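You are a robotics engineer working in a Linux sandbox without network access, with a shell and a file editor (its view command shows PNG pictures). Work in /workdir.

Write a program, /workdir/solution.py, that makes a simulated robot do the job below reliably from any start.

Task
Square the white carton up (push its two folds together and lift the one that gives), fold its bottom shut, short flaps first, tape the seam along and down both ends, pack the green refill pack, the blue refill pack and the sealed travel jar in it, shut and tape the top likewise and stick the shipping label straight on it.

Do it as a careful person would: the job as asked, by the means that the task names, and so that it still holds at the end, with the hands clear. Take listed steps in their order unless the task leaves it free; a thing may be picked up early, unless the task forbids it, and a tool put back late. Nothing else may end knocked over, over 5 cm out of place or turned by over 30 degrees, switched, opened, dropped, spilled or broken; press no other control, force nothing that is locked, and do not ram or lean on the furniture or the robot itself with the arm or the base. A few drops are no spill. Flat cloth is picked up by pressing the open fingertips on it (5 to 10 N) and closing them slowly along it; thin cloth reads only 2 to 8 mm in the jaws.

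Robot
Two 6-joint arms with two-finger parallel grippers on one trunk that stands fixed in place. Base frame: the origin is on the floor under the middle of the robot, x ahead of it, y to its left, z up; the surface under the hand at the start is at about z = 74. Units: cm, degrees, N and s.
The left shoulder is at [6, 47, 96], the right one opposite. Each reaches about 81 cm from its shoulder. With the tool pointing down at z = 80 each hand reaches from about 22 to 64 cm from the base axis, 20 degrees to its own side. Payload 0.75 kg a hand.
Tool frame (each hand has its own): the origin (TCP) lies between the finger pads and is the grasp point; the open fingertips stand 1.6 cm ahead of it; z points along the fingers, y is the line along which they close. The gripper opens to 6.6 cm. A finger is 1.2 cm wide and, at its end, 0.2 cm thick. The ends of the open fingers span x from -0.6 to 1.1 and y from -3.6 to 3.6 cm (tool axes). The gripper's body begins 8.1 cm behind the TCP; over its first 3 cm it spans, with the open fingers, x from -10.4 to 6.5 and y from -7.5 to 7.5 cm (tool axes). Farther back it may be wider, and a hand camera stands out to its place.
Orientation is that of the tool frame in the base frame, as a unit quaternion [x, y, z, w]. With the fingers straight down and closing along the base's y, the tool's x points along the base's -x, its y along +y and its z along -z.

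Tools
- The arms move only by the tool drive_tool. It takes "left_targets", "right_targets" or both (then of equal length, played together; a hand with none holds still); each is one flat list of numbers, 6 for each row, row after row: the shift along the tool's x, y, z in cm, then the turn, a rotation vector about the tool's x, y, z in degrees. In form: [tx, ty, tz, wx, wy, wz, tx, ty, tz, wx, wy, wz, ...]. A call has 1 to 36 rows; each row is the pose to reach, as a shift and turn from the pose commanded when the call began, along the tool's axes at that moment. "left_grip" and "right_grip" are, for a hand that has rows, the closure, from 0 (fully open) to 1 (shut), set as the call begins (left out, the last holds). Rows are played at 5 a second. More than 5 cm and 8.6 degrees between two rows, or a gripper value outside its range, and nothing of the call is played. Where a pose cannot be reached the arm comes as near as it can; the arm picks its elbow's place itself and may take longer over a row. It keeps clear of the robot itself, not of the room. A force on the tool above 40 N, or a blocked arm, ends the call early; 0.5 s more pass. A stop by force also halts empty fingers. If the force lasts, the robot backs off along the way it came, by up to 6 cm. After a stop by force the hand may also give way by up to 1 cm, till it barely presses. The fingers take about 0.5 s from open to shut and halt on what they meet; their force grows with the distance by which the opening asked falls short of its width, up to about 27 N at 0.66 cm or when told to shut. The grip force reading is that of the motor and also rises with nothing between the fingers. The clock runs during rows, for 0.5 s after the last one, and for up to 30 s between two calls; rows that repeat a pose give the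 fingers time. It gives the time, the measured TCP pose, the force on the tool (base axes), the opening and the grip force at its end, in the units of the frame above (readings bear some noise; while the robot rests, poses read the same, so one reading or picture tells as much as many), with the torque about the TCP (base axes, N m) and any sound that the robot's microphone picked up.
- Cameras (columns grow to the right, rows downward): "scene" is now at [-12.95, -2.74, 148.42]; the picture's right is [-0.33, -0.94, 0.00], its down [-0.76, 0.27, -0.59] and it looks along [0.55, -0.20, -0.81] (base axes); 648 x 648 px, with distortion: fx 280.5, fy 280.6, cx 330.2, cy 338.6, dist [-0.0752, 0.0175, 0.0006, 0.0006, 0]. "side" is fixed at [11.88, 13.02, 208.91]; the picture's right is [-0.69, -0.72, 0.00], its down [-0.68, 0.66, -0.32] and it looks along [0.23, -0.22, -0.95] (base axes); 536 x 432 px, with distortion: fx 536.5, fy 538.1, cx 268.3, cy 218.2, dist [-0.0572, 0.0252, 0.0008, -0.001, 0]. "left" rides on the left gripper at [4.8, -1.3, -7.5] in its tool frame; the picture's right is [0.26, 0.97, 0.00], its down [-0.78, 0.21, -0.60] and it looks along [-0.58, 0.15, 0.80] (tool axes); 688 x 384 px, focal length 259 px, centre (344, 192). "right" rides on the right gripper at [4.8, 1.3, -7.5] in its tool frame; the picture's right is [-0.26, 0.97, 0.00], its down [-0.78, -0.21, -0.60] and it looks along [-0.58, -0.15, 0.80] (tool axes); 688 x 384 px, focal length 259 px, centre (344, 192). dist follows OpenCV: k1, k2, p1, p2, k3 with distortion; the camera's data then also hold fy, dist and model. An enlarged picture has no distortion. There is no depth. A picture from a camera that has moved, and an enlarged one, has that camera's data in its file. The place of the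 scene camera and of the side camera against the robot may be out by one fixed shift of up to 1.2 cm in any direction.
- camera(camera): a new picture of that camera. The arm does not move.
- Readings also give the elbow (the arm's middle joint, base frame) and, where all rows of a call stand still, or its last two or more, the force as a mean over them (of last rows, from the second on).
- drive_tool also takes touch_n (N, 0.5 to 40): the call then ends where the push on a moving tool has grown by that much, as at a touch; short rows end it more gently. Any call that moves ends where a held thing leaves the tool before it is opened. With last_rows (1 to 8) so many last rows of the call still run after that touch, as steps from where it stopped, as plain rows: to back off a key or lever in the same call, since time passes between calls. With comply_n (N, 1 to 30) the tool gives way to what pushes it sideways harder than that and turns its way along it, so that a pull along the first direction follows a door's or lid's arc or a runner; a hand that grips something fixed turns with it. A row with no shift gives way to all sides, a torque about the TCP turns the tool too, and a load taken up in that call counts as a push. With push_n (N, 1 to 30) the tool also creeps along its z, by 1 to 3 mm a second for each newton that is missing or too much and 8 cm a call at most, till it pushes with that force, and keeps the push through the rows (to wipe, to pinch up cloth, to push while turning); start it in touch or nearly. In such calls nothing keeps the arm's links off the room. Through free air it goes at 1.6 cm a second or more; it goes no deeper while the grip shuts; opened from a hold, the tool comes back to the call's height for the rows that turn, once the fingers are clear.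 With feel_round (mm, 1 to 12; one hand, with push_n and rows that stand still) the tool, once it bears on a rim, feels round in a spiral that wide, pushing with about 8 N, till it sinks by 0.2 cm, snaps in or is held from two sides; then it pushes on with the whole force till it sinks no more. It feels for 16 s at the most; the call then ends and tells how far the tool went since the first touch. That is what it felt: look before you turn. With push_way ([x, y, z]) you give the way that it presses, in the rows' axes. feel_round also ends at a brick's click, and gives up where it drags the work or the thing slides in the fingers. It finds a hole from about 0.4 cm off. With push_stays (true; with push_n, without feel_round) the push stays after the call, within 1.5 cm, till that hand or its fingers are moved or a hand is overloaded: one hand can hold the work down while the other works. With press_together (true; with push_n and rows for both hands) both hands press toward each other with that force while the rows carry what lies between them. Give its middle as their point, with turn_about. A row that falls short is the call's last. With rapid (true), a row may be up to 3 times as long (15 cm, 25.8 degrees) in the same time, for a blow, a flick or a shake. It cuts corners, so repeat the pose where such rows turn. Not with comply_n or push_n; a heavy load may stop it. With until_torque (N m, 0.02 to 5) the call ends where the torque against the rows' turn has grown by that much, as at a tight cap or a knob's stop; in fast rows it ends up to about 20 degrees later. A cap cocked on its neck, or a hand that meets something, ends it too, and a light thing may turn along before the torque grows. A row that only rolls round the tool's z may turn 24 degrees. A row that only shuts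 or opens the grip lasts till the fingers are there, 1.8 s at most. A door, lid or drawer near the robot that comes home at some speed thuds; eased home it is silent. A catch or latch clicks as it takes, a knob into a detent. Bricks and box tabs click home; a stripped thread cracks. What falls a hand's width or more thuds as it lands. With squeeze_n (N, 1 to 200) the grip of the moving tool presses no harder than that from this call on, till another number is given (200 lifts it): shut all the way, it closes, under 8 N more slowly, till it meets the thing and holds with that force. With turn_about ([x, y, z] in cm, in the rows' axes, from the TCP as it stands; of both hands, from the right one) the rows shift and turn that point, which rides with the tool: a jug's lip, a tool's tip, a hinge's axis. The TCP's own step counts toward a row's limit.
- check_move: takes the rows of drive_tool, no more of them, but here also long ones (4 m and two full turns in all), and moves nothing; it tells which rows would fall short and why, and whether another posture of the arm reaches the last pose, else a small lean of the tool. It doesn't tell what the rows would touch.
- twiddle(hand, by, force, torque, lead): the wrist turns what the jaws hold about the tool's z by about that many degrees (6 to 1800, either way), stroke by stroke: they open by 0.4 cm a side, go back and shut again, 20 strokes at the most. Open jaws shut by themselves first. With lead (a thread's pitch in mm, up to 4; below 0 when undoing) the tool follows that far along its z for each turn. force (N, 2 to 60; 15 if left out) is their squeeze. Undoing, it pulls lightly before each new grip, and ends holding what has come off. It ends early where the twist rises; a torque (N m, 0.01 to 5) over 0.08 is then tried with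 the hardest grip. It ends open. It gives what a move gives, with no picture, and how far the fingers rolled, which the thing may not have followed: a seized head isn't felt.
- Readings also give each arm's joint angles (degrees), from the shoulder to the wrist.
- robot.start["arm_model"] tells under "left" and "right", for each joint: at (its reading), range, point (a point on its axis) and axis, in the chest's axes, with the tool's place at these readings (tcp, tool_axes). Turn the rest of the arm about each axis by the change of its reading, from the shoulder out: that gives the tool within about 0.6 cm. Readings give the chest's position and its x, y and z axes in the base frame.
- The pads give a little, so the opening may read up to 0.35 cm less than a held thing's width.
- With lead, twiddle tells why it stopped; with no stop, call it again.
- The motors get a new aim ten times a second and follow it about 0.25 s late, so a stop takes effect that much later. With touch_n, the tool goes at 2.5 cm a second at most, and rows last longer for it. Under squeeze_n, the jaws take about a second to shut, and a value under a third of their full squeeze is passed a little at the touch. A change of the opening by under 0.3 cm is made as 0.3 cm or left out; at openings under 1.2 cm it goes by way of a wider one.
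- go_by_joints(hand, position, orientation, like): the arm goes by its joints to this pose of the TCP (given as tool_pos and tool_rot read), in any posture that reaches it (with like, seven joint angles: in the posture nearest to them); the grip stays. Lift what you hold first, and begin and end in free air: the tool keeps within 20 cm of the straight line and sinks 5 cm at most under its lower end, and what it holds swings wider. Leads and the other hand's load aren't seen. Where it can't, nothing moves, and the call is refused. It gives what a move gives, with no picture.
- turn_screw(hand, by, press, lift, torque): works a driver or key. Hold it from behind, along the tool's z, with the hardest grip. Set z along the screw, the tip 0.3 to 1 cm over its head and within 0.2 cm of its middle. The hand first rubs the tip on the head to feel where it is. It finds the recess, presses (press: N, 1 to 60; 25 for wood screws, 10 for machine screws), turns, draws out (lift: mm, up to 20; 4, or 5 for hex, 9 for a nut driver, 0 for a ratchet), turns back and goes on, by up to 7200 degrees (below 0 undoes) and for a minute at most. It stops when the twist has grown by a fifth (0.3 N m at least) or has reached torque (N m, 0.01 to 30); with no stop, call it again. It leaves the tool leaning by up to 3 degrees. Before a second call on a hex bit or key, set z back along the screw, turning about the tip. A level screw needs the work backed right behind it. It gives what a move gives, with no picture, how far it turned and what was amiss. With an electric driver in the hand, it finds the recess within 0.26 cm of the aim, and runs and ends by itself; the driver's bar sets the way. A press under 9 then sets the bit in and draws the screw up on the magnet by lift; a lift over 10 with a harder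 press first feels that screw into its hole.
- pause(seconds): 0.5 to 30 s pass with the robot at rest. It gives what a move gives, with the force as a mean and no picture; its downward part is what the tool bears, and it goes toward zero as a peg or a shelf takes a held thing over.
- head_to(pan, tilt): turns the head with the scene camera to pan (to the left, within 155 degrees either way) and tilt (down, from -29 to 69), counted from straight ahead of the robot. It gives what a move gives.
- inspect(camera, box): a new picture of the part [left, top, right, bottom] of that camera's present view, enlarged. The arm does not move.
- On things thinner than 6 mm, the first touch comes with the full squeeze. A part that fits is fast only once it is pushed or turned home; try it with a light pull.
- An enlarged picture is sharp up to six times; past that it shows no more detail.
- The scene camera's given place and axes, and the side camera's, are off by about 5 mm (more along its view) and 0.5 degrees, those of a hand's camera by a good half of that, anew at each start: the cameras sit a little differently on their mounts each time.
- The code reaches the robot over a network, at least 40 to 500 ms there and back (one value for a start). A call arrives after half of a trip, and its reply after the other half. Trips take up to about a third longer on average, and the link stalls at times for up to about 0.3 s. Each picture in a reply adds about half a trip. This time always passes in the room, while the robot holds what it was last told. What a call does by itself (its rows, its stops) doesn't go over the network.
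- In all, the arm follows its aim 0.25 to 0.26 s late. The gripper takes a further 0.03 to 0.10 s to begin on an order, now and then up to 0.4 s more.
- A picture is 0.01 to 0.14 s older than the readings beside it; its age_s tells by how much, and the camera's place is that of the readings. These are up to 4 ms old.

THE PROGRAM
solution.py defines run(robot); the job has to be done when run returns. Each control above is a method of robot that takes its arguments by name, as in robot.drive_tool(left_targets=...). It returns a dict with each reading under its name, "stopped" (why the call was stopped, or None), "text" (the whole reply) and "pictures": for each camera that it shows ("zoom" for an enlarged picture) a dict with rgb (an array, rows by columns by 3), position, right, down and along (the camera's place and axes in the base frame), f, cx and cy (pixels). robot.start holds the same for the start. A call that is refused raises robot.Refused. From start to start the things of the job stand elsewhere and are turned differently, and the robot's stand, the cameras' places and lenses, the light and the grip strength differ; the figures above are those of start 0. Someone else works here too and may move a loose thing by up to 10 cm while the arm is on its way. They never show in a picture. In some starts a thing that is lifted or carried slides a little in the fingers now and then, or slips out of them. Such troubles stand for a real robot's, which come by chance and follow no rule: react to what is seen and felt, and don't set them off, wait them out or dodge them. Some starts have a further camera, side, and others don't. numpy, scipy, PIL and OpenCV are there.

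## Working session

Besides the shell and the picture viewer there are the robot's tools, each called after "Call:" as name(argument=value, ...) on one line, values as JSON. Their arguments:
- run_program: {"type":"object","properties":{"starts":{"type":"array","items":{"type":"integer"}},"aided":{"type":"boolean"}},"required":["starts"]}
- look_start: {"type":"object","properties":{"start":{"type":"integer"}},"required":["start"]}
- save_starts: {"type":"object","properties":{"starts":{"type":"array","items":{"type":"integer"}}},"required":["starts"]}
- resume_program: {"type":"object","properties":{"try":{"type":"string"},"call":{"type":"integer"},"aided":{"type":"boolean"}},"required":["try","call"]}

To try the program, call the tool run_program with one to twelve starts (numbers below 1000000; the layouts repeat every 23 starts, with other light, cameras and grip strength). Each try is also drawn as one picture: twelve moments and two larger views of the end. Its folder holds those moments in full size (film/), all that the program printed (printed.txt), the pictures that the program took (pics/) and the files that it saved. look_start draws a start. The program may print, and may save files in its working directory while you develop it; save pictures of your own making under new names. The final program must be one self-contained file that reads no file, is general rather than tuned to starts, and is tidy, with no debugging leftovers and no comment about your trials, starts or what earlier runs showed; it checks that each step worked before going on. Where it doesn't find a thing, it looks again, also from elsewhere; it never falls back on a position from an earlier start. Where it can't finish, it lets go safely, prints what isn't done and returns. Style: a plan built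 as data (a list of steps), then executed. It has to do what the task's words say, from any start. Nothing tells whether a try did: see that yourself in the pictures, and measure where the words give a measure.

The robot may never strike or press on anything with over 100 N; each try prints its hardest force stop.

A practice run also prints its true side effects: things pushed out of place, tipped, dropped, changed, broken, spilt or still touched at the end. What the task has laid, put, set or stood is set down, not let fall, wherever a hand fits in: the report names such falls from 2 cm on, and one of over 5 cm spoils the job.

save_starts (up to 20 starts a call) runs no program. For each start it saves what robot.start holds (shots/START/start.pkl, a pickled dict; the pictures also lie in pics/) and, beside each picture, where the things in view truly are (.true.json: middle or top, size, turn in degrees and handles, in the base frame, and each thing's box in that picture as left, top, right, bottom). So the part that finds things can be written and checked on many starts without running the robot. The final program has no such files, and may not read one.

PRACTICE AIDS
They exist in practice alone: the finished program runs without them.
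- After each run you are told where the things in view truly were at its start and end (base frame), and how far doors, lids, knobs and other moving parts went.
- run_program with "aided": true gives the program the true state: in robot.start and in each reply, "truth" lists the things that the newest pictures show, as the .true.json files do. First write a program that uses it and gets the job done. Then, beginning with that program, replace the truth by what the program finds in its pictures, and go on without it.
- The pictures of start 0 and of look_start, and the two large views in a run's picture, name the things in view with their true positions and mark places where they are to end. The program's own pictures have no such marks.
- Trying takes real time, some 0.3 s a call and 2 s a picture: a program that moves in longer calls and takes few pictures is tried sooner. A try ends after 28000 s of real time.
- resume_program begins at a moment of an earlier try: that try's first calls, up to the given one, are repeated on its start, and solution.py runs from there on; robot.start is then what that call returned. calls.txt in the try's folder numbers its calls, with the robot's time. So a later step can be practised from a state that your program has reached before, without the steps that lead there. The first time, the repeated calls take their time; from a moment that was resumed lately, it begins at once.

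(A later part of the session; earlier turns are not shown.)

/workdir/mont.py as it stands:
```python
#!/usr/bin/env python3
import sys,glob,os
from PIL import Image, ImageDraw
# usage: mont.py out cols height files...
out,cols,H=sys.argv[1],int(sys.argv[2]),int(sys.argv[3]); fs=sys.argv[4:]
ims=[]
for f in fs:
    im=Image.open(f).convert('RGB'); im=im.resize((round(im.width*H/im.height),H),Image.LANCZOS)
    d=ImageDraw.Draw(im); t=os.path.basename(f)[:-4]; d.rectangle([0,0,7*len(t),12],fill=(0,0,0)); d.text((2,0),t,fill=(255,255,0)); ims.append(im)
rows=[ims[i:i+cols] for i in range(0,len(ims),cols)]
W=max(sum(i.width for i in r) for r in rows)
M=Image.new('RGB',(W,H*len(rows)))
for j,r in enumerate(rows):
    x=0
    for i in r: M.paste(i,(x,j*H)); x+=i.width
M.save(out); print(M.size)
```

```bash
cd /workdir && sed -n 150,260p dev/aid.py; sed -n 159,174p runs/154_start1192/log.txt | cut -c1-230; sed -n 51,59p runs/154_start1176/log.txt | cut -c1-230;  sed -n 120,151p runs/154_start1186/log.txt | cut -c1-200
```

```text
Aided.see_wall_tape=_sw
def _sc(j,a):
    r=Job.see_carried(j,a); M,u,v,th,T=tcar(j); print('   v%d carried'%j.keep('carried',T),'q %.2f'%j.quality,spot(inverse(a)@r),turn_of(inverse(a)@r),'true',None if M is None else (carry(inverse(a),M+3*v*np.sign(v[2])),v@a[:3,:3]*57)); return r
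Aided.see_carried=_sc
def labrep(j,T):
    t=T.get('shipping label')
    if not t: return 'label unseen'
    try:
        M,u,v,th=tube(T); up=v*np.sign(v[2]); u=u*np.sign(u@j.top[:3,0]); top=frame(M+up*WALL,up,np.cross(up,u))
    except Exception: top=j.top
    return 'true %s yaw %.1f tilt %s z %s'%(carry(inverse(top),t['centre']),wrap(t['yaw']+90-heading(top),180),t['tilt'],t['foot_top_z'])
def _shl(j,l):
    r=Job.see_held_label(j,l); T=truth(j); print('   v%d held label'%j.keep('label',T),'q %.2f'%j.quality,P(inverse(l)@r),labrep(j,T)); return r
Aided.see_held_label=_shl
def say_label(j,s):
    T=truth(j); print('   v%d stuck'%j.keep('stuck',T),P(inverse(j.top)@s),'q %.2f'%j.lastf.quality(posed(s,STUCK_LABEL_MODEL)),labrep(j,T))
def _pl(j):
    pass
def _fi(j,name,*a):
    r=Job.find(j,name,*a)
    if name=='label on the carton': say_label(j,r)
    return r
Aided.find=_fi
def note_(j,tag):
    M,u,v,th,T=tcar(j); print('    ',tag,M,th,*[(a.name[0],carry(inverse(j.flat)@a.pose,TIP),a.force) for a in j.driver.arms])
Aided.note_=note_
def mark(j,i):
    r=j.driver.robot; keep=j.calibration.sightings,j.eye.whole; j.driver.robot=j.eye.robot=None; j.calibration.sightings=[]
    w=j.eye.whole=View(dict(j.eye.whole.picture,rgb=np.zeros((648,648,3),np.uint8)),j.eye.fix); reply=j.driver.reply; j.driver.reply={k:x for k,x in reply.items() if k not in('pictures','truth')}
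    own=lambda o:{k:x for k,x in o.__dict__.items() if k not in('driver','eye','calibration','left','right','arms','whole','robot','sightings','touches','troubles') and not isinstance(x,(View,Arm,Features))}
    st=dict(n=r.n,i=i,job=own(j),driver=own(j.driver),left=own(j.left),right=own(j.right),eye=own(j.eye),pic={k:x for k,x in w.picture.items() if k!='rgb'})
    pickle.dump(st,open('mark_%s.pkl'%i,'wb')); j.driver.robot=j.eye.robot=r; j.calibration.sightings,j.eye.whole=keep; j.driver.reply=reply
def begin(robot,cls):
    if 'RESUME' not in globals(): return cls(Count(robot)),0
    st=pickle.loads(base64.b64decode(RESUME)); r=Count(robot,st['n']); j=cls.__new__(cls); j.__dict__.update(st['job'])
    d=j.driver=Driver.__new__(Driver); d.__dict__.update(st['driver']); d.robot=r; d.left,d.right=d.arms=j.left,j.right=Arm('left'),Arm('right'); j.left.__dict__.update(st['left']); j.right.__dict__.update(st['right'])
    e=j.eye=Eye.__new__(Eye); e.__dict__.update(st['eye']); e.robot=r; e.whole=View(dict(st['pic'],rgb=np.zeros((648,648,3),np.uint8)),e.fix); j.calibration=Calibration(d,e)
    d.blocks={n:b if isinstance(b,list) else [b] for n,b in d.blocks.items()}
    if 'gun' in d.blocks: j.set_gun(j.gun)
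    j.troubles=Trouble,robot.Refused,ValueError; j.__dict__.setdefault('gun_home',j.gun); j.__dict__.setdefault('stands',hasattr(j,'top'))
    if 'sag' not in st['left']: j.left.sag=j.right.sag=vec(0,.55,.35,0,0,0)
    return j,st['i']
def run_plan(j,i0):
    import traceback
    plan=[]; n=0; skip=[i0]
    def wrapped(i,name):
        def act(j,*args):
            if i<skip[0]: return
            skip[0]=0; t0=time.process_time(); loud(j,name in globals().get('LOUD',()))
            try: getattr(j,name)(*args)
            except Exception as e:
                m=('TROUBLE',i+1,name,args,repr(e)[:150],[(f.name,f.lineno) for f in traceback.extract_tb(e.__traceback__)[1:]][-3:],'call',j.driver.robot.n); print(*m)
                if globals().get('QUIET'): tell(*m)
                rep(j,'at'); snap(j,'trouble',point=None if hasattr(j,'flat') else vec(40,0,74),half=35); raise
            mark(j,i+1); print('#%d %s done: call %d t=%.0f cpu %.0f margin %.1f rss %d'%(i+1,name,j.driver.robot.n,j.driver.robot.time,time.process_time()-t0,getattr(j,'margin',0),__import__('resource').getrusage(0).ru_maxrss//1024))
        return act
    for title,actions in PLAN:
        new=[(wrapped(n+k,a[0].__name__),*a[1:]) for k,a in enumerate(actions) if n+k<globals().get('UPTO',99)]; n+=len(actions)
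        if new: plan.append((title,new))
    execute(j,plan); tell('end',j.driver.robot.n,open('log.txt').read().split('\n')[-2][:100])
def _wd(j,arm):
    try: Job.withdraw(j,arm); print('   withdrawn',arm.name)
    except Exception as e:
        import traceback; print('   WITHDRAW',arm.name,repr(e)[:100],[(f.name,f.lineno) for f in traceback.extract_tb(e.__traceback__)[1:]][-3:]); raise
Aided.withdraw=_wd
def run(robot):
    j,i0=begin(robot,Aided); loud(j,0)
    if 'STEPS' not in globals(): return run_plan(j,globals().get('FROM',i0))
    for i,(name,*args) in list(enumerate(STEPS))[i0:]:
        t0=time.process_time(); loud(j,name in globals().get('LOUD',()))
        try: (getattr(j,name) if hasattr(j,name) else lambda *a:globals()[name](j,*a))(*args)
        except Exception as e:
            import traceback; m=('TROUBLE',i,name,args,repr(e),[(f.name,f.lineno) for f in traceback.extract_tb(e.__traceback__)[1:]][-4:],'call',j.driver.robot.n); print(*m)
            if globals().get('QUIET'): tell(*m)
            rep(j,'at'); snap(j,'trouble',point=None if hasattr(j,'flat') else vec(40,0,74),half=35); return
        mark(j,i+1); print('#%d %s done: call %d t=%.0f cpu %.0f margin %.1f rss %d'%(i+1,name,j.driver.robot.n,j.driver.robot.time,time.process_time()-t0,getattr(j,'margin',0),__import__('resource').getrusage(0).ru_maxrss//1024))
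#24 tape_left_wall done: call 562 t=1322 cpu 6 margin 0.4 rss 363
   [563 drive_tool]  ['heard: rip']
   v102 seam (32.7 -12.8 86.3 y-93) q 0.53 laid -10.5  || box [-0.1  0.3 -0. ] y-0 t0 btf=90 ftf=91
   v103 held q 0.80 err [ 0.2  0.3 -0.7] grip [-24.7   3.6  -0.5] pitch 24 off 1.3 0.5 | roller [-9.1 -0.8  1.5] lean 22 tilt 2.1 yaw -5.4
   [566 drive_tool]  ['heard: rip']
   v104 held q 0.84 err [ 0.2  0.2 -0.3] grip [-24.7   3.6  -0.4] pitch 24 off 0.1 -0.2 | roller [-9.2 -0.   2.3] lean 20 tilt 1.1 yaw -3.8
   v105 held q 0.83 err [ 0.3 -0.  -0. ] grip [-24.7   3.6  -0.4] pitch 24 off 0.5 -0.7 | roller [-8.7 -0.1  3. ] lean 20 tilt -1.1 yaw -2.5
   v106 held q 0.84 err [ 0.3 -0.1 -0.1] grip [-24.7   3.6  -0.4] pitch 24 off 0.4 -0.7 | roller [-8.9  0.3  1.5] lean 21 tilt 0.1 yaw 0.1
   v107 seam (32.7 -12.8 86.3 y-93) q 0.52 laid -9.5  || box [-0.1  0.3 -0. ] y-0 t0 btf=90 ftf=91
   v108 held q 0.82 err [ 0.2 -0.1 -0.2] grip [-24.6   3.6  -0.3] pitch 24 off 1.5 -0.7 | roller [-8.4  0.2  1.5] lean 24 tilt 1.0 yaw 0.8
TROUBLE 25 tape_top () Trouble('the left arm cannot reach far enough') [('lines', 326), ('play', 2473), ('play', 293)] call 583
   at l tip [ 34.3 -18.9  86.7] err [0. 0. 0.] F [-1.3 13.3  4. ] w 0.0 ease -1.2
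   at r tip [ 32.5 -10.8 110.2] err [-0.   0.3  0.4] F [ 2.4  4.4 11.4] w 2.18 ease 12.4
Could not shut and tape the top: the left arm cannot reach far enough.
   v110 held q 0.82 err [ 0.2  0.  -0.2] grip [-24.7   3.6  -0.4] pitch 24 off 0.2 -0.2 | roller [-6.  -0.4  9. ] lean 20 tilt 0.1 yaw -0.9
   [587 drive_tool]  ['heard: snap']
#10 tape_left_wall done: call 249 t=525 cpu 5 margin 1.3 rss 363
   [250 drive_tool]  ['heard: rip']
   v35 seam (28.1 -13.6 93.7 y-88) q 0.67 laid -8.5  || box [ 0.4  0.5 -0. ] y-0 t0 bbf=91 fbf=90
   v36 held q 0.86 err [-0.2 -0.4  0. ] grip [-23.4   4.2  -1.3] pitch 21 off 1.3 -0.2 | roller [-7.4  0.7  1.4] lean 21 tilt -0.9 yaw 2.4
TROUBLE 11 tape_top () Trouble('the left arm cannot reach far enough') [('lines', 326), ('play', 2473), ('play', 293)] call 257
   at l tip [ 29.5 -18.4  95.3] err [ 0. -0. -0.] F [-1.6 13.7 -3. ] w 0.0 ease 0.5
   at r tip [ 27.8 -10.1 116.9] err [ 0.  -0.   0.4] F [ 1.7  4.7 12.7] w 2.16 ease 6.9
Could not shut and tape the bottom: the left arm cannot reach far enough.
   [259 drive_tool]  ['heard: snap']
#16 spread_flap done: call 412 t=879 cpu 4 margin 0.9 rss 378
   v78 hand green pack (57.0 20.7 76.0 y0) -> (57.1 20.8 76.0 y-0) q 0.63
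   v79 hand green pack (58.5 20.4 76.0 y0) -> (58.2 20.4 76.0 y-1) q 0.64
   v80 hand green pack (58.2 20.4 76.0 y-1) -> (58.1 20.4 76.0 y1) q 0.66
   v81 hand green pack (58.5 20.4 76.0 y0) -> (58.4 20.4 76.0 y-1) q 0.65
   v82 hand green pack (58.4 20.4 76.0 y-1) -> (58.5 20.4 76.0 y0) q 0.62
   v83 hand green pack (58.5 20.4 76.0 y0) -> (58.4 20.5 76.0 y-1) q 0.65
   v84 hand green pack (58.4 20.5 76.0 y-1) -> (58.4 20.4 76.0 y-1) q 0.64
   v85 hand green pack (58.5 20.4 76.0 y0) -> (58.3 20.9 76.0 y-0) q 0.71
   v86 hand green pack (58.3 20.9 76.0 y-0) -> (58.3 20.9 76.0 y1) q 0.69
   v87 hand green pack (58.5 20.4 76.0 y0) -> (58.2 20.5 76.0 y0) q 0.69
TROUBLE 17 pack ('green pack', -1) Trouble('the green pack could not be picked up') [('pack', 2193), ('pick_for_packing', 2155)] call 484
   at l tip [55.  20.6 82.6] err [-0.3  0.3 -1.5] F [-0.2  0.1 -8. ] w 6.6 ease 8.4
   at r tip [ 21.6 -69.8 106.4] err [-0.1  0.2 -0. ] F [-0.4  0.2 -0.1] w 2.5 ease 8.4
Could not pack the green refill pack: the green pack could not be picked up.
   withdrawn right
   withdrawn left
   v89 top (25.8 -3.0 86.3 y-90) sh 90 [  9.   4. -34. -26.] q 0.28 
   v90 top (25.8 -3.0 86.3 y-90) sh 90 [  9.   4. -34. -26.] q 0.28 true (25.1 -2.8 y-90) z 85.2 tilt 20 sh 89 btf=0 ltf=0 rtf=0
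   v91 top (36.8 6.8 86.3 y-93) sh 90 [  9.   4. -34. -26.] q 0.27 
   v92 hand green pack (58.2 20.5 76.0 y0) -> (58.0 20.4 76.0 y-0) q 0.83
   v93 top (36.9 6.8 86.3 y-93) sh 90 [  9.   4. -34. -26.] q 0.30 true (36.5 7.0 y-95) z 86.2 tilt 0 sh 90 btf=0 ftf=-42 ltf=0 rtf=0
   lowered in 4 calls, off [0.2 0.2 0.1] aside [-0. -0. -0.] F [-1.7 -0.2 12.3]
   v94 green pack q 0.81 (-7.3 1.2 -9.6 y85) inside True true [-7.5  0.9 -9.6] y86 t0 || box [-0.2 -0.4 -0. ] y-2 t0 btf=0 ftf=-42
#17 pack done: call 529 t=1098 cpu 13 margin 0.9 rss 378
   v95 hand blue pack (40.6 28.8 76.0 y1) -> (40.1 28.8 76.0 y-0) q 0.84
   v96 top (36.9 6.8 86.3 y-93) sh 90 [  9.   4. -34. -26.] q 0.24 true (36.5 7.0 y-95) z 86.2 tilt 0 sh 90 btf=0 ftf=-42 ltf=0 rtf=0
TROUBLE 18 pack ('blue pack', 1) Trouble('the carton is not to be seen') [('follow_standing', 1156), ('see_standing', 2502), ('see_standing', 1149)] call 539
   at l tip [39.4  0.2 99. ] err [-0.2  0.3 -0.3] F [-8.9  9.6 -3.4] w 5.03 ease 7.8
   at r tip [ 21.5 -69.9 106.4] err [-0.1  0.1  0. ] F [-0.1 -0.4 -0.2] w 5.0 ease 8.3
Could not pack the blue refill pack: the carton is not to be seen.
   withdrawn right
```

```bash
cd /workdir && sed -n 111,120p runs/154_start1186/log.txt | cut -c1-200; sed -n 151,158p runs/154_start1186/log.txt | cut -c1-200; ls runs/154_start1186/ | grep -E "v07[5-9]|v08[89]|v09[0-7]" | grep png | tr '\n' ' '; python3 mont.py tmp/m.png 3 400 runs/154_start1186/v077_top.png runs/154_start1186/v088_*.png runs/154_start1186/v090_top.png runs/154_start1186/v091_top.png runs/154_start1186/v093_top.png runs/154_start1186/v096_top.png
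```

```text
#14 check_tape done: call 383 t=788 cpu 3 margin 0.2 rss 378
   v71 taped (32.9 -13.4 93.7 y-90) q 0.72 10.5 
   v72 taped (32.9 -13.4 93.7 y-90) q 0.74 10.5  || box [ 0.1  0.3 -0.3] y-0 t2 bbf=91 fbf=91
   v73 carried q 0.59 [0.2 1.5 0. ] [1.8 0.  1.5] true (array([0.3, 0.9, 0.5]), array([ 0.6, -1.7, 57. ]))
   v74 carried q 0.59 [ 0.1 -0.2  0. ] [-0.9  0.   0.9] true (array([-0.1, -0.3,  0. ]), array([ 1.1,  0.6, 57. ]))
   v75 top (34.3 3.8 86.3 y-90) sh 90 [ 1.  5. -2.  1.] q 0.57 
#15 turn_over done: call 401 t=841 cpu 6 margin 0.2 rss 378
   v76 top (34.3 3.7 86.3 y-90) sh 90 [ 1.  5. -2.  1.] q 0.52 true (34.0 3.7 y-90) z 86.2 tilt 1 sh 89 btf=1 ftf=0 ltf=0 rtf=0
   v77 top (35.0 3.8 86.3 y-90) sh 90 [  1.   5.  -2. -37.] q 0.51 
#16 spread_flap done: call 412 t=879 cpu 4 margin 0.9 rss 378
   withdrawn right
   withdrawn left
   v98 top (36.4 7.1 86.3 y-94) sh 90 [  0.   3.   2. -42.] q 0.49 
   v99 hand blue pack (40.1 28.7 76.0 y1) -> (40.7 28.7 76.0 y1) q 0.70
   v100 top (36.4 7.1 86.3 y-95) sh 90 [  0.   3.   2. -42.] q 0.45 true (36.5 7.0 y-95) z 86.2 tilt 0 sh 90 btf=0 ftf=-42 ltf=0 rtf=0
   lowered in 4 calls, off [0.3 0.1 0.1] aside [-0.  0. -0.] F [-3.3  5.9 12.6]
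   v101 blue pack q 0.89 (7.0 0.3 -9.6 y95) inside True true [ 7.   0.3 -9.6] y-84 t0 | [-7.5  1.2 -9.6] y88 t0 || box [-0.1 -0.1 -0. ] y0 t0 btf=0 ftf=-42
#18 pack done: call 574 t=1189 cpu 5 margin 0.9 rss 378
v075_top.png v076_top.png v077_top.png v078_hand.png v079_hand.png v088_trouble.png v089_top.png v090_top.png v091_top.png v092_hand.png v093_top.png v094_peek.png v095_hand.png v096_top.png v097_trouble.png (1200, 800)
```

View /workdir/tmp/m.png

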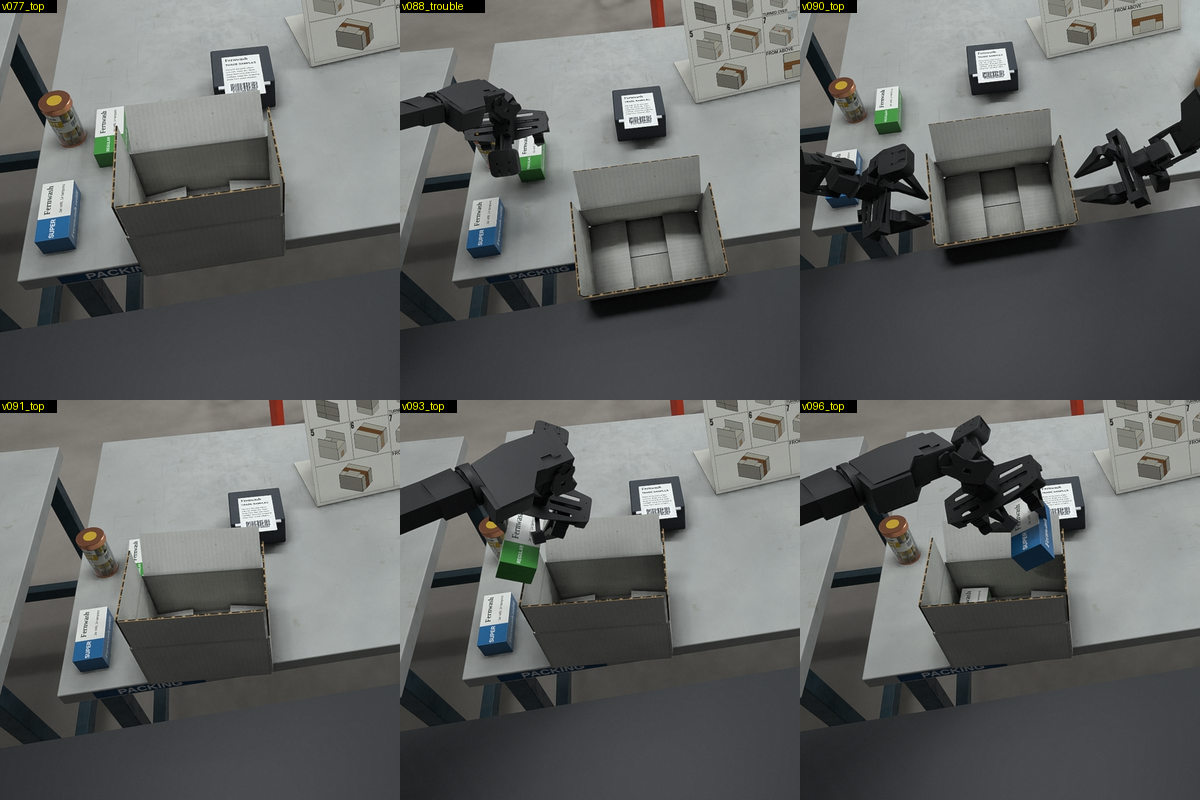

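```bash
cd /workdir && sed -n 121,215p runs/154_start1193/log.txt | cut -c1-200 | grep -v "heard: rip"; python3 mont.py tmp/m.png 3 400 $(ls runs/154_start1193/v0{8[2-9],9[0-3]}_*.png | head -12)
```

```text
#19 pack done: call 449 t=945 cpu 7 margin 0.2 rss 364
   v77 top (27.3 1.0 86.3 y-88) sh 90 [  0.   0.  -3. -44.] q 0.41 true (27.1 1.1 y-88) z 86.3 tilt 0 sh 90 btf=0 ftf=-43 ltf=-1 rtf=0
   v78 top (28.8 -9.8 86.3 y-85) sh 90 [ 90.  94.  -0. -44.] q 0.46 true (28.8 -9.8 y-85) z 86.3 tilt 0 sh 90 btf=0 ftf=-43 ltf=95 rtf=97
#20 fold_short_flaps done: call 461 t=986 cpu 4 margin 0.3 rss 364
   v79 top (28.5 -10.0 86.3 y-87) sh 90 [90. 94.  0. 89.] q 0.67 true (28.3 -9.9 y-88) z 86.3 tilt 0 sh 90 btf=1 ftf=90 ltf=98 rtf=97
   v80 top (28.5 -10.1 86.3 y-87) sh 90 [90. 94. 55. 89.] q 0.47 true (28.3 -9.9 y-88) z 86.3 tilt 0 sh 90 btf=44 ftf=90 ltf=98 rtf=97
   v81 top (28.3 -10.2 86.3 y-88) sh 90 [90. 94. 88. 89.] q 0.51 true (28.1 -10.0 y-89) z 86.3 tilt 0 sh 90 btf=81 ftf=91 ltf=101 rtf=100
#21 shut_long_flaps done: call 479 t=1040 cpu 4 margin 0.3 rss 387
   v82 hand gun (58.5 -68.9 76.9 y-7) -> (58.8 -68.5 76.9 y-6) q 0.92 true (57.2 -69.3 76.9 y-8)
   v83 held q 0.84 err [-0.2  0.5  0. ] grip [-23.4   3.8  -0.2] pitch 22 off -0.4 0.7 | roller [20.3  1.9  3.6] lean 33 tilt 3.0 yaw 0.8
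#22 take_gun done: call 492 t=1068 cpu 2 margin 0.3 rss 387
   v84 held q 0.57 err [ 0.2 -0.5 -0.3] grip [-23.2   3.7  -0.3] pitch 22 off 0.1 0.5 | roller [-14.5  -0.9  -3.4] lean 16 tilt -0.9 yaw -0.0
   v85 held q 0.38 err [ 0.2 -0.4 -0.2] grip [-23.3   3.7  -0.2] pitch 22 off 0.1 -0.0 | roller [-13.8   0.6  -6.9] lean 13 tilt 1.9 yaw -0.9
TROUBLE 23 reach_wall () Trouble('the tape gun is not to be seen in the hand') [('see_roller', 1886), ('_shg', 2520), ('see_held_gun', 1073)] call 498
   at l tip [ 31.4 -15.5  87.1] err [ 1.  -0.8  0.4] F [ 0.7  4.1 17. ] w 0.0 ease 2.2
   at r tip [ 27.7   2.5 101.3] err [-0.1  0.3 -1.8] F [ 4.3 11.4 -4.6] w 2.17 ease 6.1
Could not shut and tape the top: the tape gun is not to be seen in the hand.
   v87 held q 0.82 err [-0.1  0.7 -0.3] grip [-23.3   3.8  -0.4] pitch 23 off -0.3 -0.2 | roller [-13.6   0.7   4.5] lean 13 tilt 2.0 yaw -0.9
   withdrawn right
   withdrawn left
   v88 taped (28.3 -10.2 86.3 y-88) q 0.27 -10.5 
   v89 top (28.6 -10.1 86.3 y-89) sh 90 [90. 94. 39. 55.] q 0.44 
   v90 top (28.1 -10.2 86.3 y-90) sh 90 [90. 94. 46. 79.] q 0.74 true (27.9 -10.1 y-89) z 86.3 tilt 0 sh 90 btf=44 ftf=90 ltf=98 rtf=97
   v91 top (27.9 -10.1 86.3 y-89) sh 90 [90. 94. 44. 79.] q 0.43 true (27.9 -10.1 y-89) z 86.3 tilt 0 sh 90 btf=48 ftf=90 ltf=98 rtf=97
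   v92 top (27.7 -10.2 86.3 y-89) sh 90 [90. 94. 88. 79.] q 0.45 true (27.8 -10.1 y-90) z 86.3 tilt 0 sh 90 btf=83 ftf=91 ltf=103 rtf=101
#21 shut_long_flaps done: call 534 t=1176 cpu 3 margin 0.3 rss 387
   v93 hand gun (58.3 -68.5 76.9 y-7) -> (58.4 -68.3 76.9 y-6) q 0.93 true (57.0 -68.9 76.9 y-7)
   v94 held q 0.83 err [ 0.   0.7 -0.1] grip [-23.5   3.8  -0.3] pitch 23 off -0.4 0.7 | roller [20.4  1.4  3.7] lean 33 tilt 2.1 yaw 0.0
#22 take_gun done: call 547 t=1204 cpu 2 margin 0.3 rss 387
   v95 held q 0.60 err [ 0.1  0.1 -0.2] grip [-23.4   3.6  -0.3] pitch 23 off -0.3 -0.5 | roller [-14.5  -0.9  -3.2] lean 17 tilt -1.0 yaw 0.5
   v96 held q 0.39 err [ 0.1  0.2 -0.2] grip [-23.4   3.7  -0.4] pitch 24 off -0.2 0.0 | roller [-13.7  -0.2  -6.9] lean 13 tilt 0.0 yaw -0.3
TROUBLE 23 reach_wall () Trouble('the tape gun is not to be seen in the hand') [('see_roller', 1886), ('_shg', 2520), ('see_held_gun', 1073)] call 553
   at l tip [ 30.3 -15.5  87. ] err [ 0.8 -0.7  0.4] F [ 0.5  3.6 16.1] w 0.0 ease 2.8
   at r tip [ 27.1   2.4 101.4] err [-0.2  0.2 -1.8] F [ 2.   7.  -6.6] w 2.17 ease 6.2
Could not shut and tape the top: the tape gun is not to be seen in the hand.
   v98 held q 0.81 err [ 0.1  0.5 -0.3] grip [-23.4   3.8  -0.4] pitch 23 off -0.0 0.5 | roller [-14.1   0.1   4.3] lean 14 tilt 1.0 yaw -0.8
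   withdrawn right
   withdrawn left
   v99 top (27.6 -10.1 86.3 y-91) sh 90 [90. 94. 51. 53.] q 0.45 
   v100 top (27.6 -10.1 86.3 y-91) sh 90 [90. 94. 51. 53.] q 0.45 true (27.4 -10.0 y-91) z 86.3 tilt 0 sh 90 btf=48 ftf=53 ltf=95 rtf=97
   [576 drive_tool] row 9 (left hand): F at 40 N (the readings are from after the stop); t []
   v101 top (30.3 -10.0 86.3 y-85) sh 90 [90. 94. 51. 53.] q 0.46 
   v102 top (30.1 -10.1 86.3 y-88) sh 90 [90. 94. 41. 90.] q 0.57 true (29.6 -10.1 y-88) z 86.3 tilt 0 sh 90 btf=48 ftf=90 ltf=98 rtf=97
   v103 top (30.3 -10.2 86.3 y-88) sh 90 [90. 94.  7. 90.] q 0.43 true (29.6 -10.1 y-87) z 86.3 tilt 0 sh 90 btf=50 ftf=90 ltf=98 rtf=97
   v104 top (30.3 -10.2 86.3 y-88) sh 90 [90. 94.  8. 90.] q 0.45 true (29.6 -10.1 y-87) z 86.3 tilt 0 sh 90 btf=52 ftf=90 ltf=98 rtf=97
   v105 top (29.7 -10.2 86.3 y-88) sh 90 [90. 94. 40. 90.] q 0.56 true (29.6 -10.1 y-87) z 86.3 tilt 0 sh 90 btf=52 ftf=90 ltf=98 rtf=97
   v106 top (30.0 -10.3 86.3 y-88) sh 90 [90. 94. 88. 90.] q 0.58 true (29.4 -10.2 y-88) z 86.3 tilt 0 sh 90 btf=84 ftf=91 ltf=105 rtf=103
#21 shut_long_flaps done: call 610 t=1375 cpu 9 margin 0.3 rss 387
   v107 hand gun (58.5 -68.7 76.9 y-7) -> (58.6 -68.6 76.9 y-7) q 0.92 true (57.3 -69.0 76.9 y-7)
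   v108 held q 0.85 err [-0.1  0.6  0. ] grip [-24.    3.8  -0.1] pitch 23 off -0.6 -1.0 | roller [19.5  1.1  3.2] lean 33 tilt 0.9 yaw 1.0
#22 take_gun done: call 623 t=1402 cpu 2 margin 0.3 rss 387
   v109 held q 0.66 err [ 0.2  0.3 -0.1] grip [-23.8   3.7  -0.3] pitch 24 off -0.0 0.2 | roller [-14.5  -0.7  -3.6] lean 16 tilt -1.0 yaw -0.0
   v110 held q 0.42 err [ 0.9  2.1 -0.3] grip [-23.8   3.7  -0.2] pitch 24 off -0.3 -1.0 | roller [-13.7  -0.5  -6.3] lean 12 tilt -1.0 yaw 1.2
   v111 held q 0.55 err [ 0.   0.2 -0.2] grip [-23.8   3.7  -0.2] pitch 24 off -0.4 -0.5 | roller [-14.4  -1.9  -6.2] lean 15 tilt -5.0 yaw -0.1
   v112 held q 0.53 err [ 0.  -0.2 -0.2] grip [-23.8   3.7  -0.3] pitch 24 off -0.3 0.5 | roller [-14.   -0.1  -6.1] lean 13 tilt -0.0 yaw -1.0
   v113 held q 0.42 err [ 1.6  3.3 -0.2] grip [-23.8   3.7  -0.2] pitch 24 off -0.3 1.2 | roller [-13.5   0.2  -6.5] lean 12 tilt 0.9 yaw -1.8
TROUBLE 23 reach_wall () Trouble('the roller does not get to its place') [('reach_wall', 1921), ('centre_roller', 1912)] call 638
   at l tip [ 32.  -15.6  87. ] err [ 0.7 -0.8  0.4] F [-0.1  4.  16.4] w 0.0 ease 2.1
   at r tip [ 29.6   2.1 102.2] err [ 0.1 -0.1 -1.1] F [ 3.5 12.   0.2] w 2.17 ease 5.6
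Could not shut and tape the top: the roller does not get to its place.
   v115 held q 0.83 err [ 0.1  0.5 -0.3] grip [-23.8   3.8  -0.4] pitch 24 off -0.1 1.2 | roller [-13.6   0.3   3.9] lean 13 tilt 1.1 yaw -2.1
   [642 drive_tool] row 24 (right hand): the held thing left the tool; the commanded pose  ['heard: thud']
   WITHDRAW right Trouble('the gun has slipped out of the hand') [('travel', 443), ('play', 2473), ('play', 313)]
   withdrawn left
   withdrawn right
   v116 taped (30.0 -10.3 86.3 y-88) q 0.10 -10.5 
   v117 top (29.7 -9.9 86.3 y-89) sh 90 [90. 94. 42. 55.] q 0.50 
   v118 top (29.2 -10.1 86.3 y-91) sh 90 [90. 94. 47. 81.] q 0.57 true (28.9 -9.9 y-90) z 86.3 tilt 0 sh 90 btf=52 ftf=90 ltf=98 rtf=97
   v119 top (28.8 -10.0 86.3 y-90) sh 90 [90. 94. 12. 81.] q 0.38 true (28.8 -9.9 y-90) z 86.3 tilt 0 sh 90 btf=53 ftf=90 ltf=98 rtf=97
   v120 top (28.9 -10.1 86.3 y-89) sh 90 [90. 94. 13. 81.] q 0.35 true (28.8 -9.9 y-90) z 86.3 tilt 0 sh 90 btf=53 ftf=90 ltf=98 rtf=97
   v121 top (29.1 -10.2 86.3 y-91) sh 90 [90. 94. 12. 81.] q 0.35 true (28.8 -9.9 y-90) z 86.3 tilt 0 sh 90 btf=53 ftf=90 ltf=98 rtf=97
TROUBLE 21 shut_long_flaps () Trouble('the near flap does not fold') [('shut_long_flaps', 1780), ('fold_long_flaps', 1770)] call 678
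   at l tip [ 17.5 -13.2  97.1] err [ 0.   0.1 -1.4] F [ 0.7 -2.3 -4.7] w 0.0 ease 6.5
   at r tip [ 34.5 -16.9  85.2] err [ 0.6 -0.2  0.4] F [ 1.7 -0.3 14.5] w 6.61 ease 10.1
Could not shut and tape the top: the near flap does not fold.
   withdrawn right
   withdrawn left
   v123 top (28.7 -10.1 86.3 y-92) sh 90 [90. 94. 52. 53.] q 0.44 
Not done: shut and tape the top; stick the label on
(1517, 1600)
```

View /workdir/tmp/m.png

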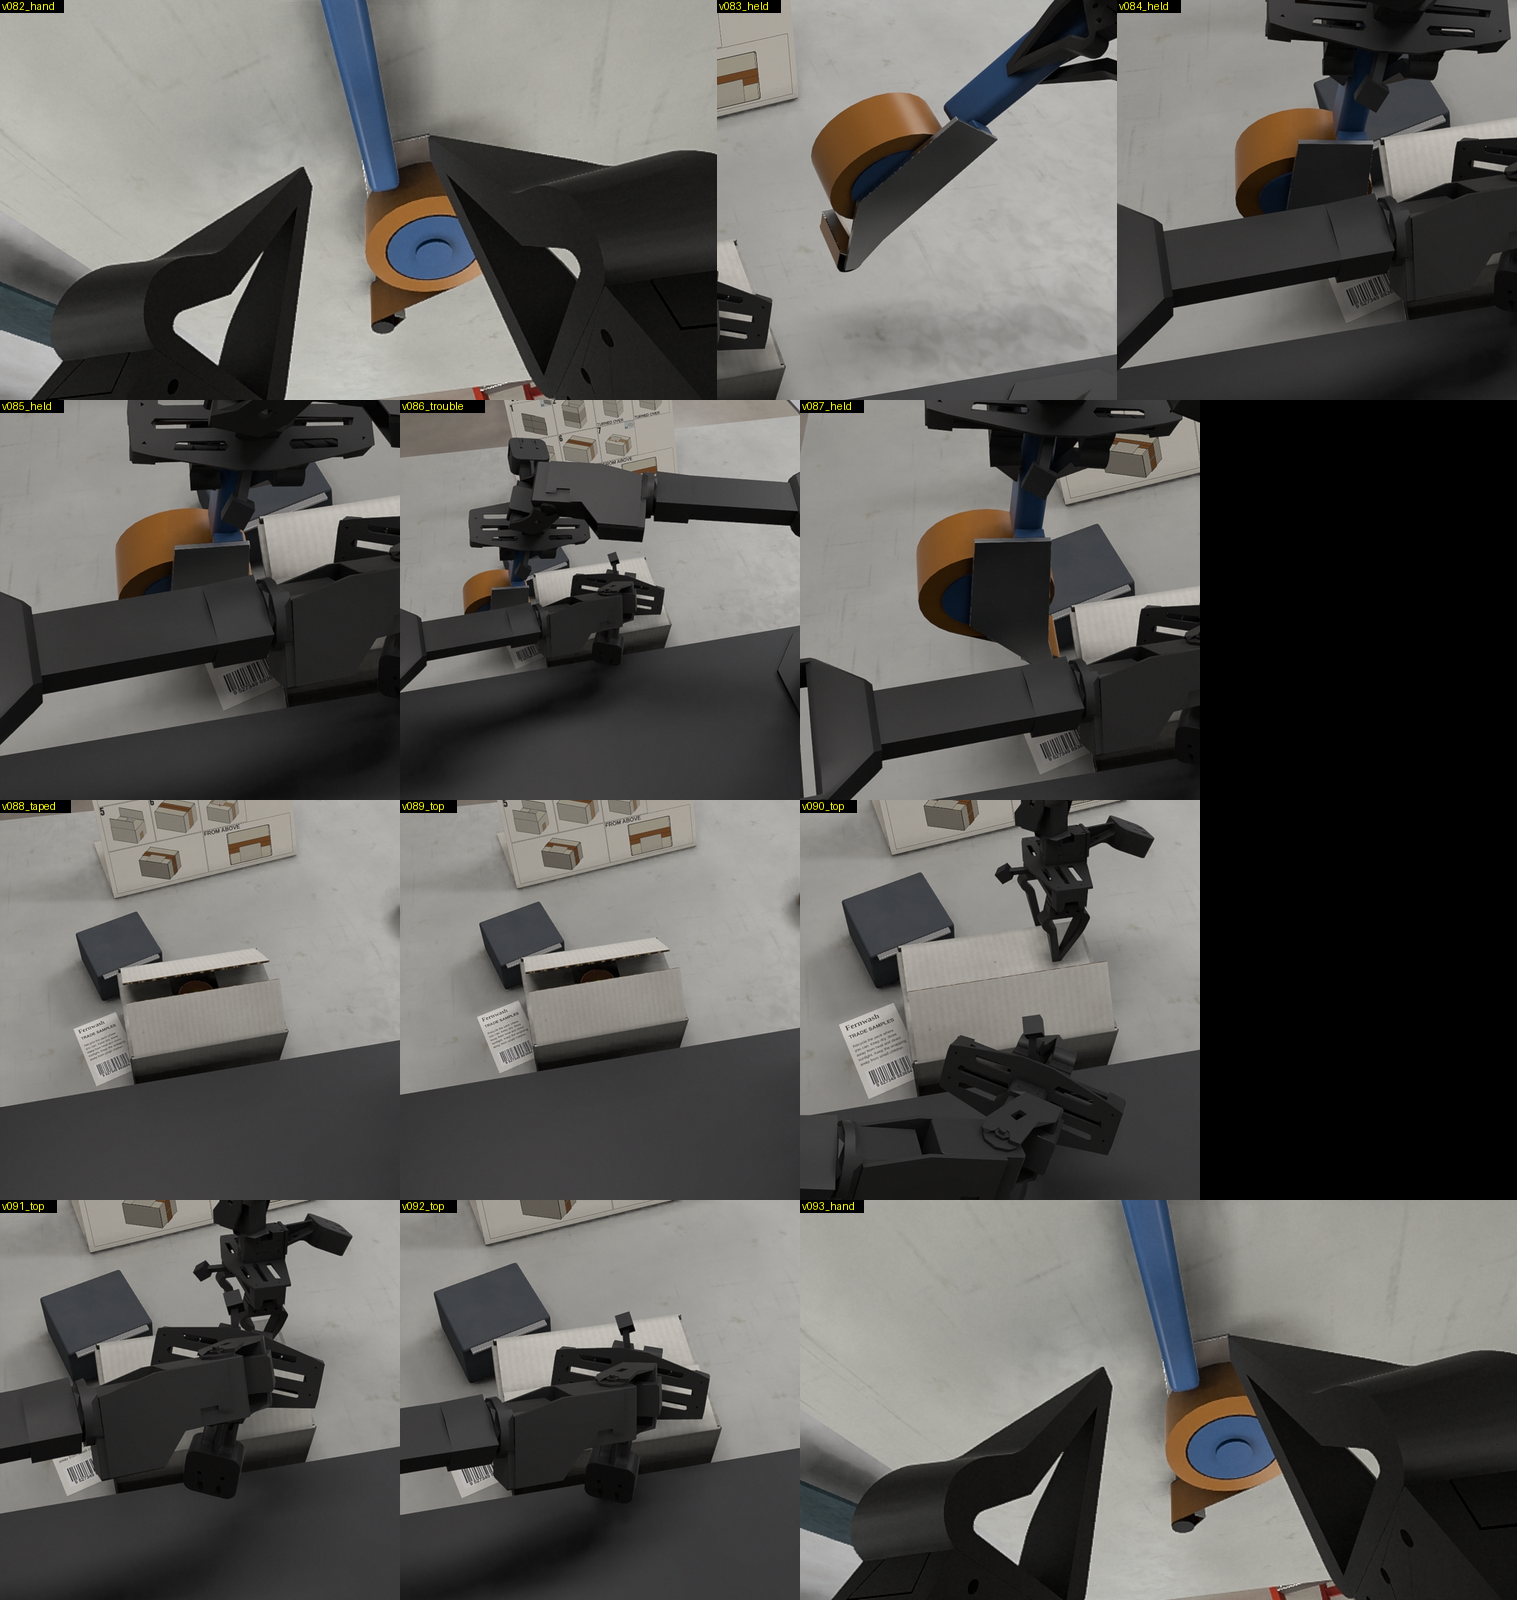

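```bash
cd /workdir && cat src/d_fit.py | sed -n 30,154p; cat dev/see.py | head -40; sed -n 94,121p runs/154_start1193/log.txt | cut -c1-160; grep "^edge" runs/154_start1193/log.txt | tail -1;  python3 mont.py tmp/m.png 4 330 $(ls runs/154_start1193/v0{6[0-9],7[0-8]}_{top,carried}.png 2>/dev/null| head -12)
```

```text
def patch(xs, ys, z, kind, weight=1.0):
    return probes(np.array(list(product(xs, ys, [z])), float), kind, weight)


def rectangle(x, y, z):
    return [(x, y, z), (-x, y, z), (-x, -y, z), (x, -y, z)]


def posed(poses, model):
    """The model's probes at each of these poses."""
    moved = carry(poses, model[..., :3])
    return np.concatenate([moved, model[..., 3:6] @ np.swapaxes(poses[..., :3, :3], -1, -2),
                           np.broadcast_to(model[..., 6:], moved.shape[:-1] + (2,))], -1)


def levels(params, z):
    """Level poses at height z from rows that begin with x, y and yaw."""
    poses = spin(Z, params[..., 2])
    poses[..., :2, 3], poses[..., 2, 3] = params[..., :2], z
    return poses


class Features:
    """Maps of a picture's edges and colours, without the arms, at three degrees of blur."""

    def __init__(self, view, point, balls, white):
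        self.view, scale = view, view.scale(point)
        rgb = cv2.GaussianBlur(view.rgb, (0, 0), 1.0)
        hue, colour, value = cv2.split(cv2.cvtColor(np.float32(rgb / white), cv2.COLOR_RGB2HSV))
        arms = np.zeros(value.shape, np.uint8)
        for ball in balls[(balls[:, :3] - view.eye) @ view.axes[:, 2] > balls[:, 3] + 1]:
            cv2.circle(arms, np.int32(view.pixel(ball[:3])).tolist(), int((ball[3] + 1.2) * view.scale(ball[:3])), 1, -1)
        arms = cv2.dilate(arms & (value < 0.55) & (colour < 0.35), np.ones((7, 7), np.uint8))

        def tinted(low, high, least):
            return (hue > low) & (hue < high) & (colour > least) & (value > 0.15)

        edges = self.edges(rgb) * (1 - arms)
        colours = np.float32([tinted(80, 165, 0.3), tinted(190, 240, 0.33), tinted(38, 62, 0.45), tinted(8, 38, 0.38),
                              value < 0.6, (value > 0.85) & (colour < 0.2)]) * (1 - arms)
        self.maps = []
        for blur in BLURS:
            sigma = max(blur * scale, 1.0)
            maps = [self.blurred(edge, sigma) * sigma * 2.5 for edge in (*edges, edges.max(0))]
            maps += [self.blurred(layer, sigma * 0.6) for layer in (*colours, np.float32(arms))]
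            maps = np.uint8(np.clip(maps, 0, 1) * 255)
            maps[:, [0, -1]] = maps[:, :, [0, -1]] = 0
            maps[MASKED, [0, -1]] = maps[MASKED, :, [0, -1]] = 255
            self.maps.append(maps)

    @staticmethod
    def blurred(image, sigma):
        if sigma < 3:
            return cv2.GaussianBlur(image, (0, 0), sigma)
        small = cv2.resize(image, None, fx=1 / 3, fy=1 / 3, interpolation=cv2.INTER_AREA)
        return cv2.resize(cv2.GaussianBlur(small, (0, 0), sigma / 3), image.shape[::-1])

    @staticmethod
    def edges(rgb):
        """Thin edges, sorted into eight directions."""
        mix = np.float32([[0.33, 0.34, 0.33], [0.25, 0, -0.25], [-0.15, 0.3, -0.15]])
        logs = np.log(rgb + 25) @ mix.T
        across, down = cv2.Sobel(logs, -1, 1, 0) / 8, cv2.Sobel(logs, -1, 0, 1) / 8
        strongest = np.hypot(across, down).argmax(2)[..., None]
        across, down = (np.take_along_axis(slope, strongest, 2)[..., 0] for slope in (across, down))
        strength = np.hypot(across, down) + 1e-9
        rows, columns = np.indices(strength.shape, np.float32)
        crest = np.all([strength >= cv2.remap(strength, columns + k * across / strength, rows + k * down / strength,
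                                              cv2.INTER_LINEAR) for k in (-1, 1)], 0)
        weight = crest * np.clip((strength / np.median(strength) - 2) / 3, 0, 1)
        angle = atan(across, -down)
        return np.float32([weight * np.maximum(cos(2 * (angle - 22.5 * k)), 0) ** 3 for k in range(8)])

    def values(self, model, blur=2, kind=None):
        pixels = self.view.pixel(model[..., :3])
        if kind is None:
            way = self.view.pixel(model[..., :3] + 0.2 * model[..., 3:6]) - pixels
            kind = np.where(model[..., 6] == EDGE, np.rint(atan(way[..., 1], way[..., 0]) / 22.5) % 8, model[..., 6])
        maps = self.maps[blur]
        pixels = np.clip(np.rint(pixels), 0, vec(*maps.shape[:0:-1]) - 1).astype(int)
        return maps[np.asarray(kind, int), pixels[..., 1], pixels[..., 0]] / 255

    def score(self, model, blur):
        return (self.values(model, blur) * model[..., 7]).sum(-1)

    def quality(self, model):
        """The share of the model that the picture bears out, of all that the arms leave in view."""
        weight = np.maximum(model[:, 7], 0)
        return self.score(model, 2) / max(weight @ (1 - self.values(model, 2, MASKED)), 0.4 * weight.sum())

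    def fit(self, model, start, spread, steps):
        """The parameters, within start +- spread, at which model(parameters) fits best.

        `steps` are the changes that move the model by about 1 cm; the first three are searched together.
        """
        rng = np.random.default_rng(0)
        start, spread, steps = (np.asarray(v, float) for v in (start, spread, steps))

        def ranked(cloud, blur):
            cloud = np.clip(cloud, start - spread, start + spread)
            scores = np.concatenate([self.score(model(part), blur) for part in np.array_split(cloud, 1 + len(cloud) // 250)])
            return cloud[np.argsort(-scores)]

        def refined(best, stages):
            for blur, width in stages:
                if width > 0.3:
                    for k in range(3, len(start)):
                        scan = np.linspace(-1, 1, 3 + int(8 * spread[k] / steps[k])) * spread[k] + start[k] - best[k]
                        best = ranked(best + np.outer(scan, np.eye(len(start))[k]), blur)[0]
                jumps = rng.normal(size=(120, len(start))) * (rng.random((120, len(start))) < max(0.5, 2.5 / len(start)))
                best = ranked(best + jumps * steps * width * (np.arange(120) > 0)[:, None], blur)[0]
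            return best

        count = int(np.clip(np.prod(1 + 1.5 * spread[:3] / steps[:3]), 100, 30000))
        cloud = start + spread * rng.uniform(-1, 1, (count, len(start))) * (np.arange(len(start)) < 3)
        cloud, seeds = ranked(cloud, 0), [start]
        while len(seeds) < 7 and len(cloud):
            seeds.append(cloud[0])
            cloud = cloud[norm((cloud - cloud[0]) / steps) > 2.5]
        rough = [refined(seed, ((0, 0.6), (1, 0.5), (1, 0.25), (2, 0.15))) for seed in seeds]
        return refined(ranked(np.array(rough), 2)[0], ((1, 0.31), (2, 0.15), (2, 0.08), (2, 0.05)))


exec(open('/workdir/dev/dry.py').read())
from PIL import Image
def view(run,k):
    f=glob.glob('/workdir/runs/%s*/v%03d*.pkl'%(run,k))[0]; m=pickle.load(open(f,'rb')); v=View(dict(m['pic'],rgb=np.array(Image.open(f[:-3]+'png'))),m['fix']); v.meta=m; v.state=m['state']
    v.balls=[]
    for n,p,g,l in m['arms']: a=Arm(n); a.gap=g; a.load=l; v.balls.append(a.balls(p))
    v.balls=np.concatenate(v.balls); return v
#14 check_tape done: call 345 t=720 cpu 2 margin 0.8 rss 363
   v58 taped (28.2 -13.3 93.7 y-89) q 0.74 10.5 
   v59 taped (28.2 -13.3 93.7 y-89) q 0.75 10.5  || box [-0.  -0.2 -0. ] y-1 t0 bbf=91
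   v60 carried q 0.53 [0.5 1.9 0. ] [ 6.5  0.  -0.2] true (array([0.3, 1.6, 0.2]), array([ 1.7, -6.3, 56.6]))
   v61 carried q 0.53 [-0.5  0.   0. ] [2.2 0.  1.1] true (array([-0.5, -0.2, -0.3]), array([ 0.6, -1.1, 57. ]))
   v62 top (26.6 1.0 86.3 y-90) sh 90 [ 3. -1. -3. -0.] q 0.45 
#15 turn_over done: call 366 t=777 cpu 6 margin 0.2 rss 363
   v63 top (26.5 0.9 86.3 y-89) sh 90 [ 3. -1. -3. -0.] q 0.36 true (26.2 1.0 y-90) z 86.3 tilt 1 sh 90 btf=1 ftf=0 ltf=0 rtf=0
   v64 top (27.2 1.1 86.3 y-89) sh 90 [  3.  -1.  -3. -44.] q 0.42 
#16 spread_flap done: call 378 t=816 cpu 5 margin 0.2 rss 364
   v65 hand green pack (47.5 33.3 76.0 y-1) -> (47.9 33.2 76.0 y-0) q 0.85
   v66 top (27.2 1.1 86.3 y-89) sh 90 [  3.  -1.  -3. -44.] q 0.35 true (27.0 1.1 y-89) z 86.3 tilt 0 sh 90 btf=0 ftf=-43 ltf=0 rtf=0
   lowered in 4 calls, off [ 0.3 -0.1  0. ] aside [-0. -0.  0.] F [-2.1  3.2 10.7]
   v67 green pack q 0.74 (-6.9 0.9 -9.6 y85) inside True true [-7.8  0.2 -9.5] y85 t1 || box [-0.1 -0.2  0. ] y0 t0 btf=0 ftf=-43
#17 pack done: call 400 t=858 cpu 5 margin 0.2 rss 364
   v68 hand blue pack (33.1 33.3 76.0 y0) -> (33.7 33.2 76.0 y1) q 0.70
   v69 top (27.3 1.2 86.3 y-88) sh 90 [  3.  -1.  -3. -44.] q 0.34 true (27.1 1.2 y-89) z 86.3 tilt 0 sh 90 btf=0 ftf=-43 ltf=-1 rtf=0
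   lowered in 3 calls, off [0.3 0.1 0.2] aside [ 0. -0.  0.] F [-1.1  0.7 10.9]
   v70 blue pack q 0.87 (7.4 0.3 -9.6 y93) inside True true [ 6.7 -0.2 -9.5] y-87 t0 | [-7.6  0.2 -9.5] y84 t0 || box [ 0.1 -0.2  0.1] y-0 t0 btf=0 ftf=-43
#18 pack done: call 421 t=898 cpu 5 margin 0.2 rss 364
   v71 top (27.3 1.1 86.3 y-88) sh 90 [  3.  -1.  -3. -44.] q 0.40 true (27.1 1.1 y-88) z 86.3 tilt 0 sh 90 btf=0 ftf=-43 ltf=-1 rtf=0
   v72 green pack q 0.67 (-6.9 1.0 -9.6 y84) inside True true [ 6.6 -0.3 -9.5] y-87 t0 | [-7.7  0.3 -9.5] y84 t0 || box [-0.  -0.2  0.1] y-1 t0 btf=0 ftf=-43
   v73 blue pack q 0.89 (7.3 0.3 -9.6 y92) inside True true [ 6.6 -0.3 -9.5] y-87 t0 | [-7.7  0.3 -9.5] y84 t0 || box [-0.  -0.2  0.1] y-1 t0 btf=0 ftf=-43
   v74 hand jar (59.6 33.7 79.1 y0) -> (59.8 33.7 79.1 y0) q 0.87
   v75 top (27.3 1.1 86.3 y-88) sh 90 [  3.  -1.  -3. -44.] q 0.35 true (27.1 1.1 y-88) z 86.3 tilt 0 sh 90 btf=0 ftf=-43 ltf=-1 rtf=0
   lowered in 3 calls, off [0.3 0.1 0.1] aside [ 0.  0. -0.] F [ 0.3 -1.   9.3]
   v76 jar q 0.74 (0.1 2.0 -6.5 y90) inside True true [ 6.6 -0.3 -9.5] y-87 t0 | [-0.4  1.6 -6.8] y-29 t0 | [-7.7  0.2 -9.5] y84 t0 || box [-0.  -0.2  0.1] y-0 
#19 pack done: call 449 t=945 cpu 7 margin 0.2 rss 364
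edge 22.6 39.6 gun (58.2 -69.1 76.9 y-9) label (42.6 -0.2 81.5 y17) ['(25.3 10.5 76.0 y-135)', '(27.9 -3.9 76.0 y-167)', '(38.0 23.1 79.1 y0)']
(1320, 990)
```

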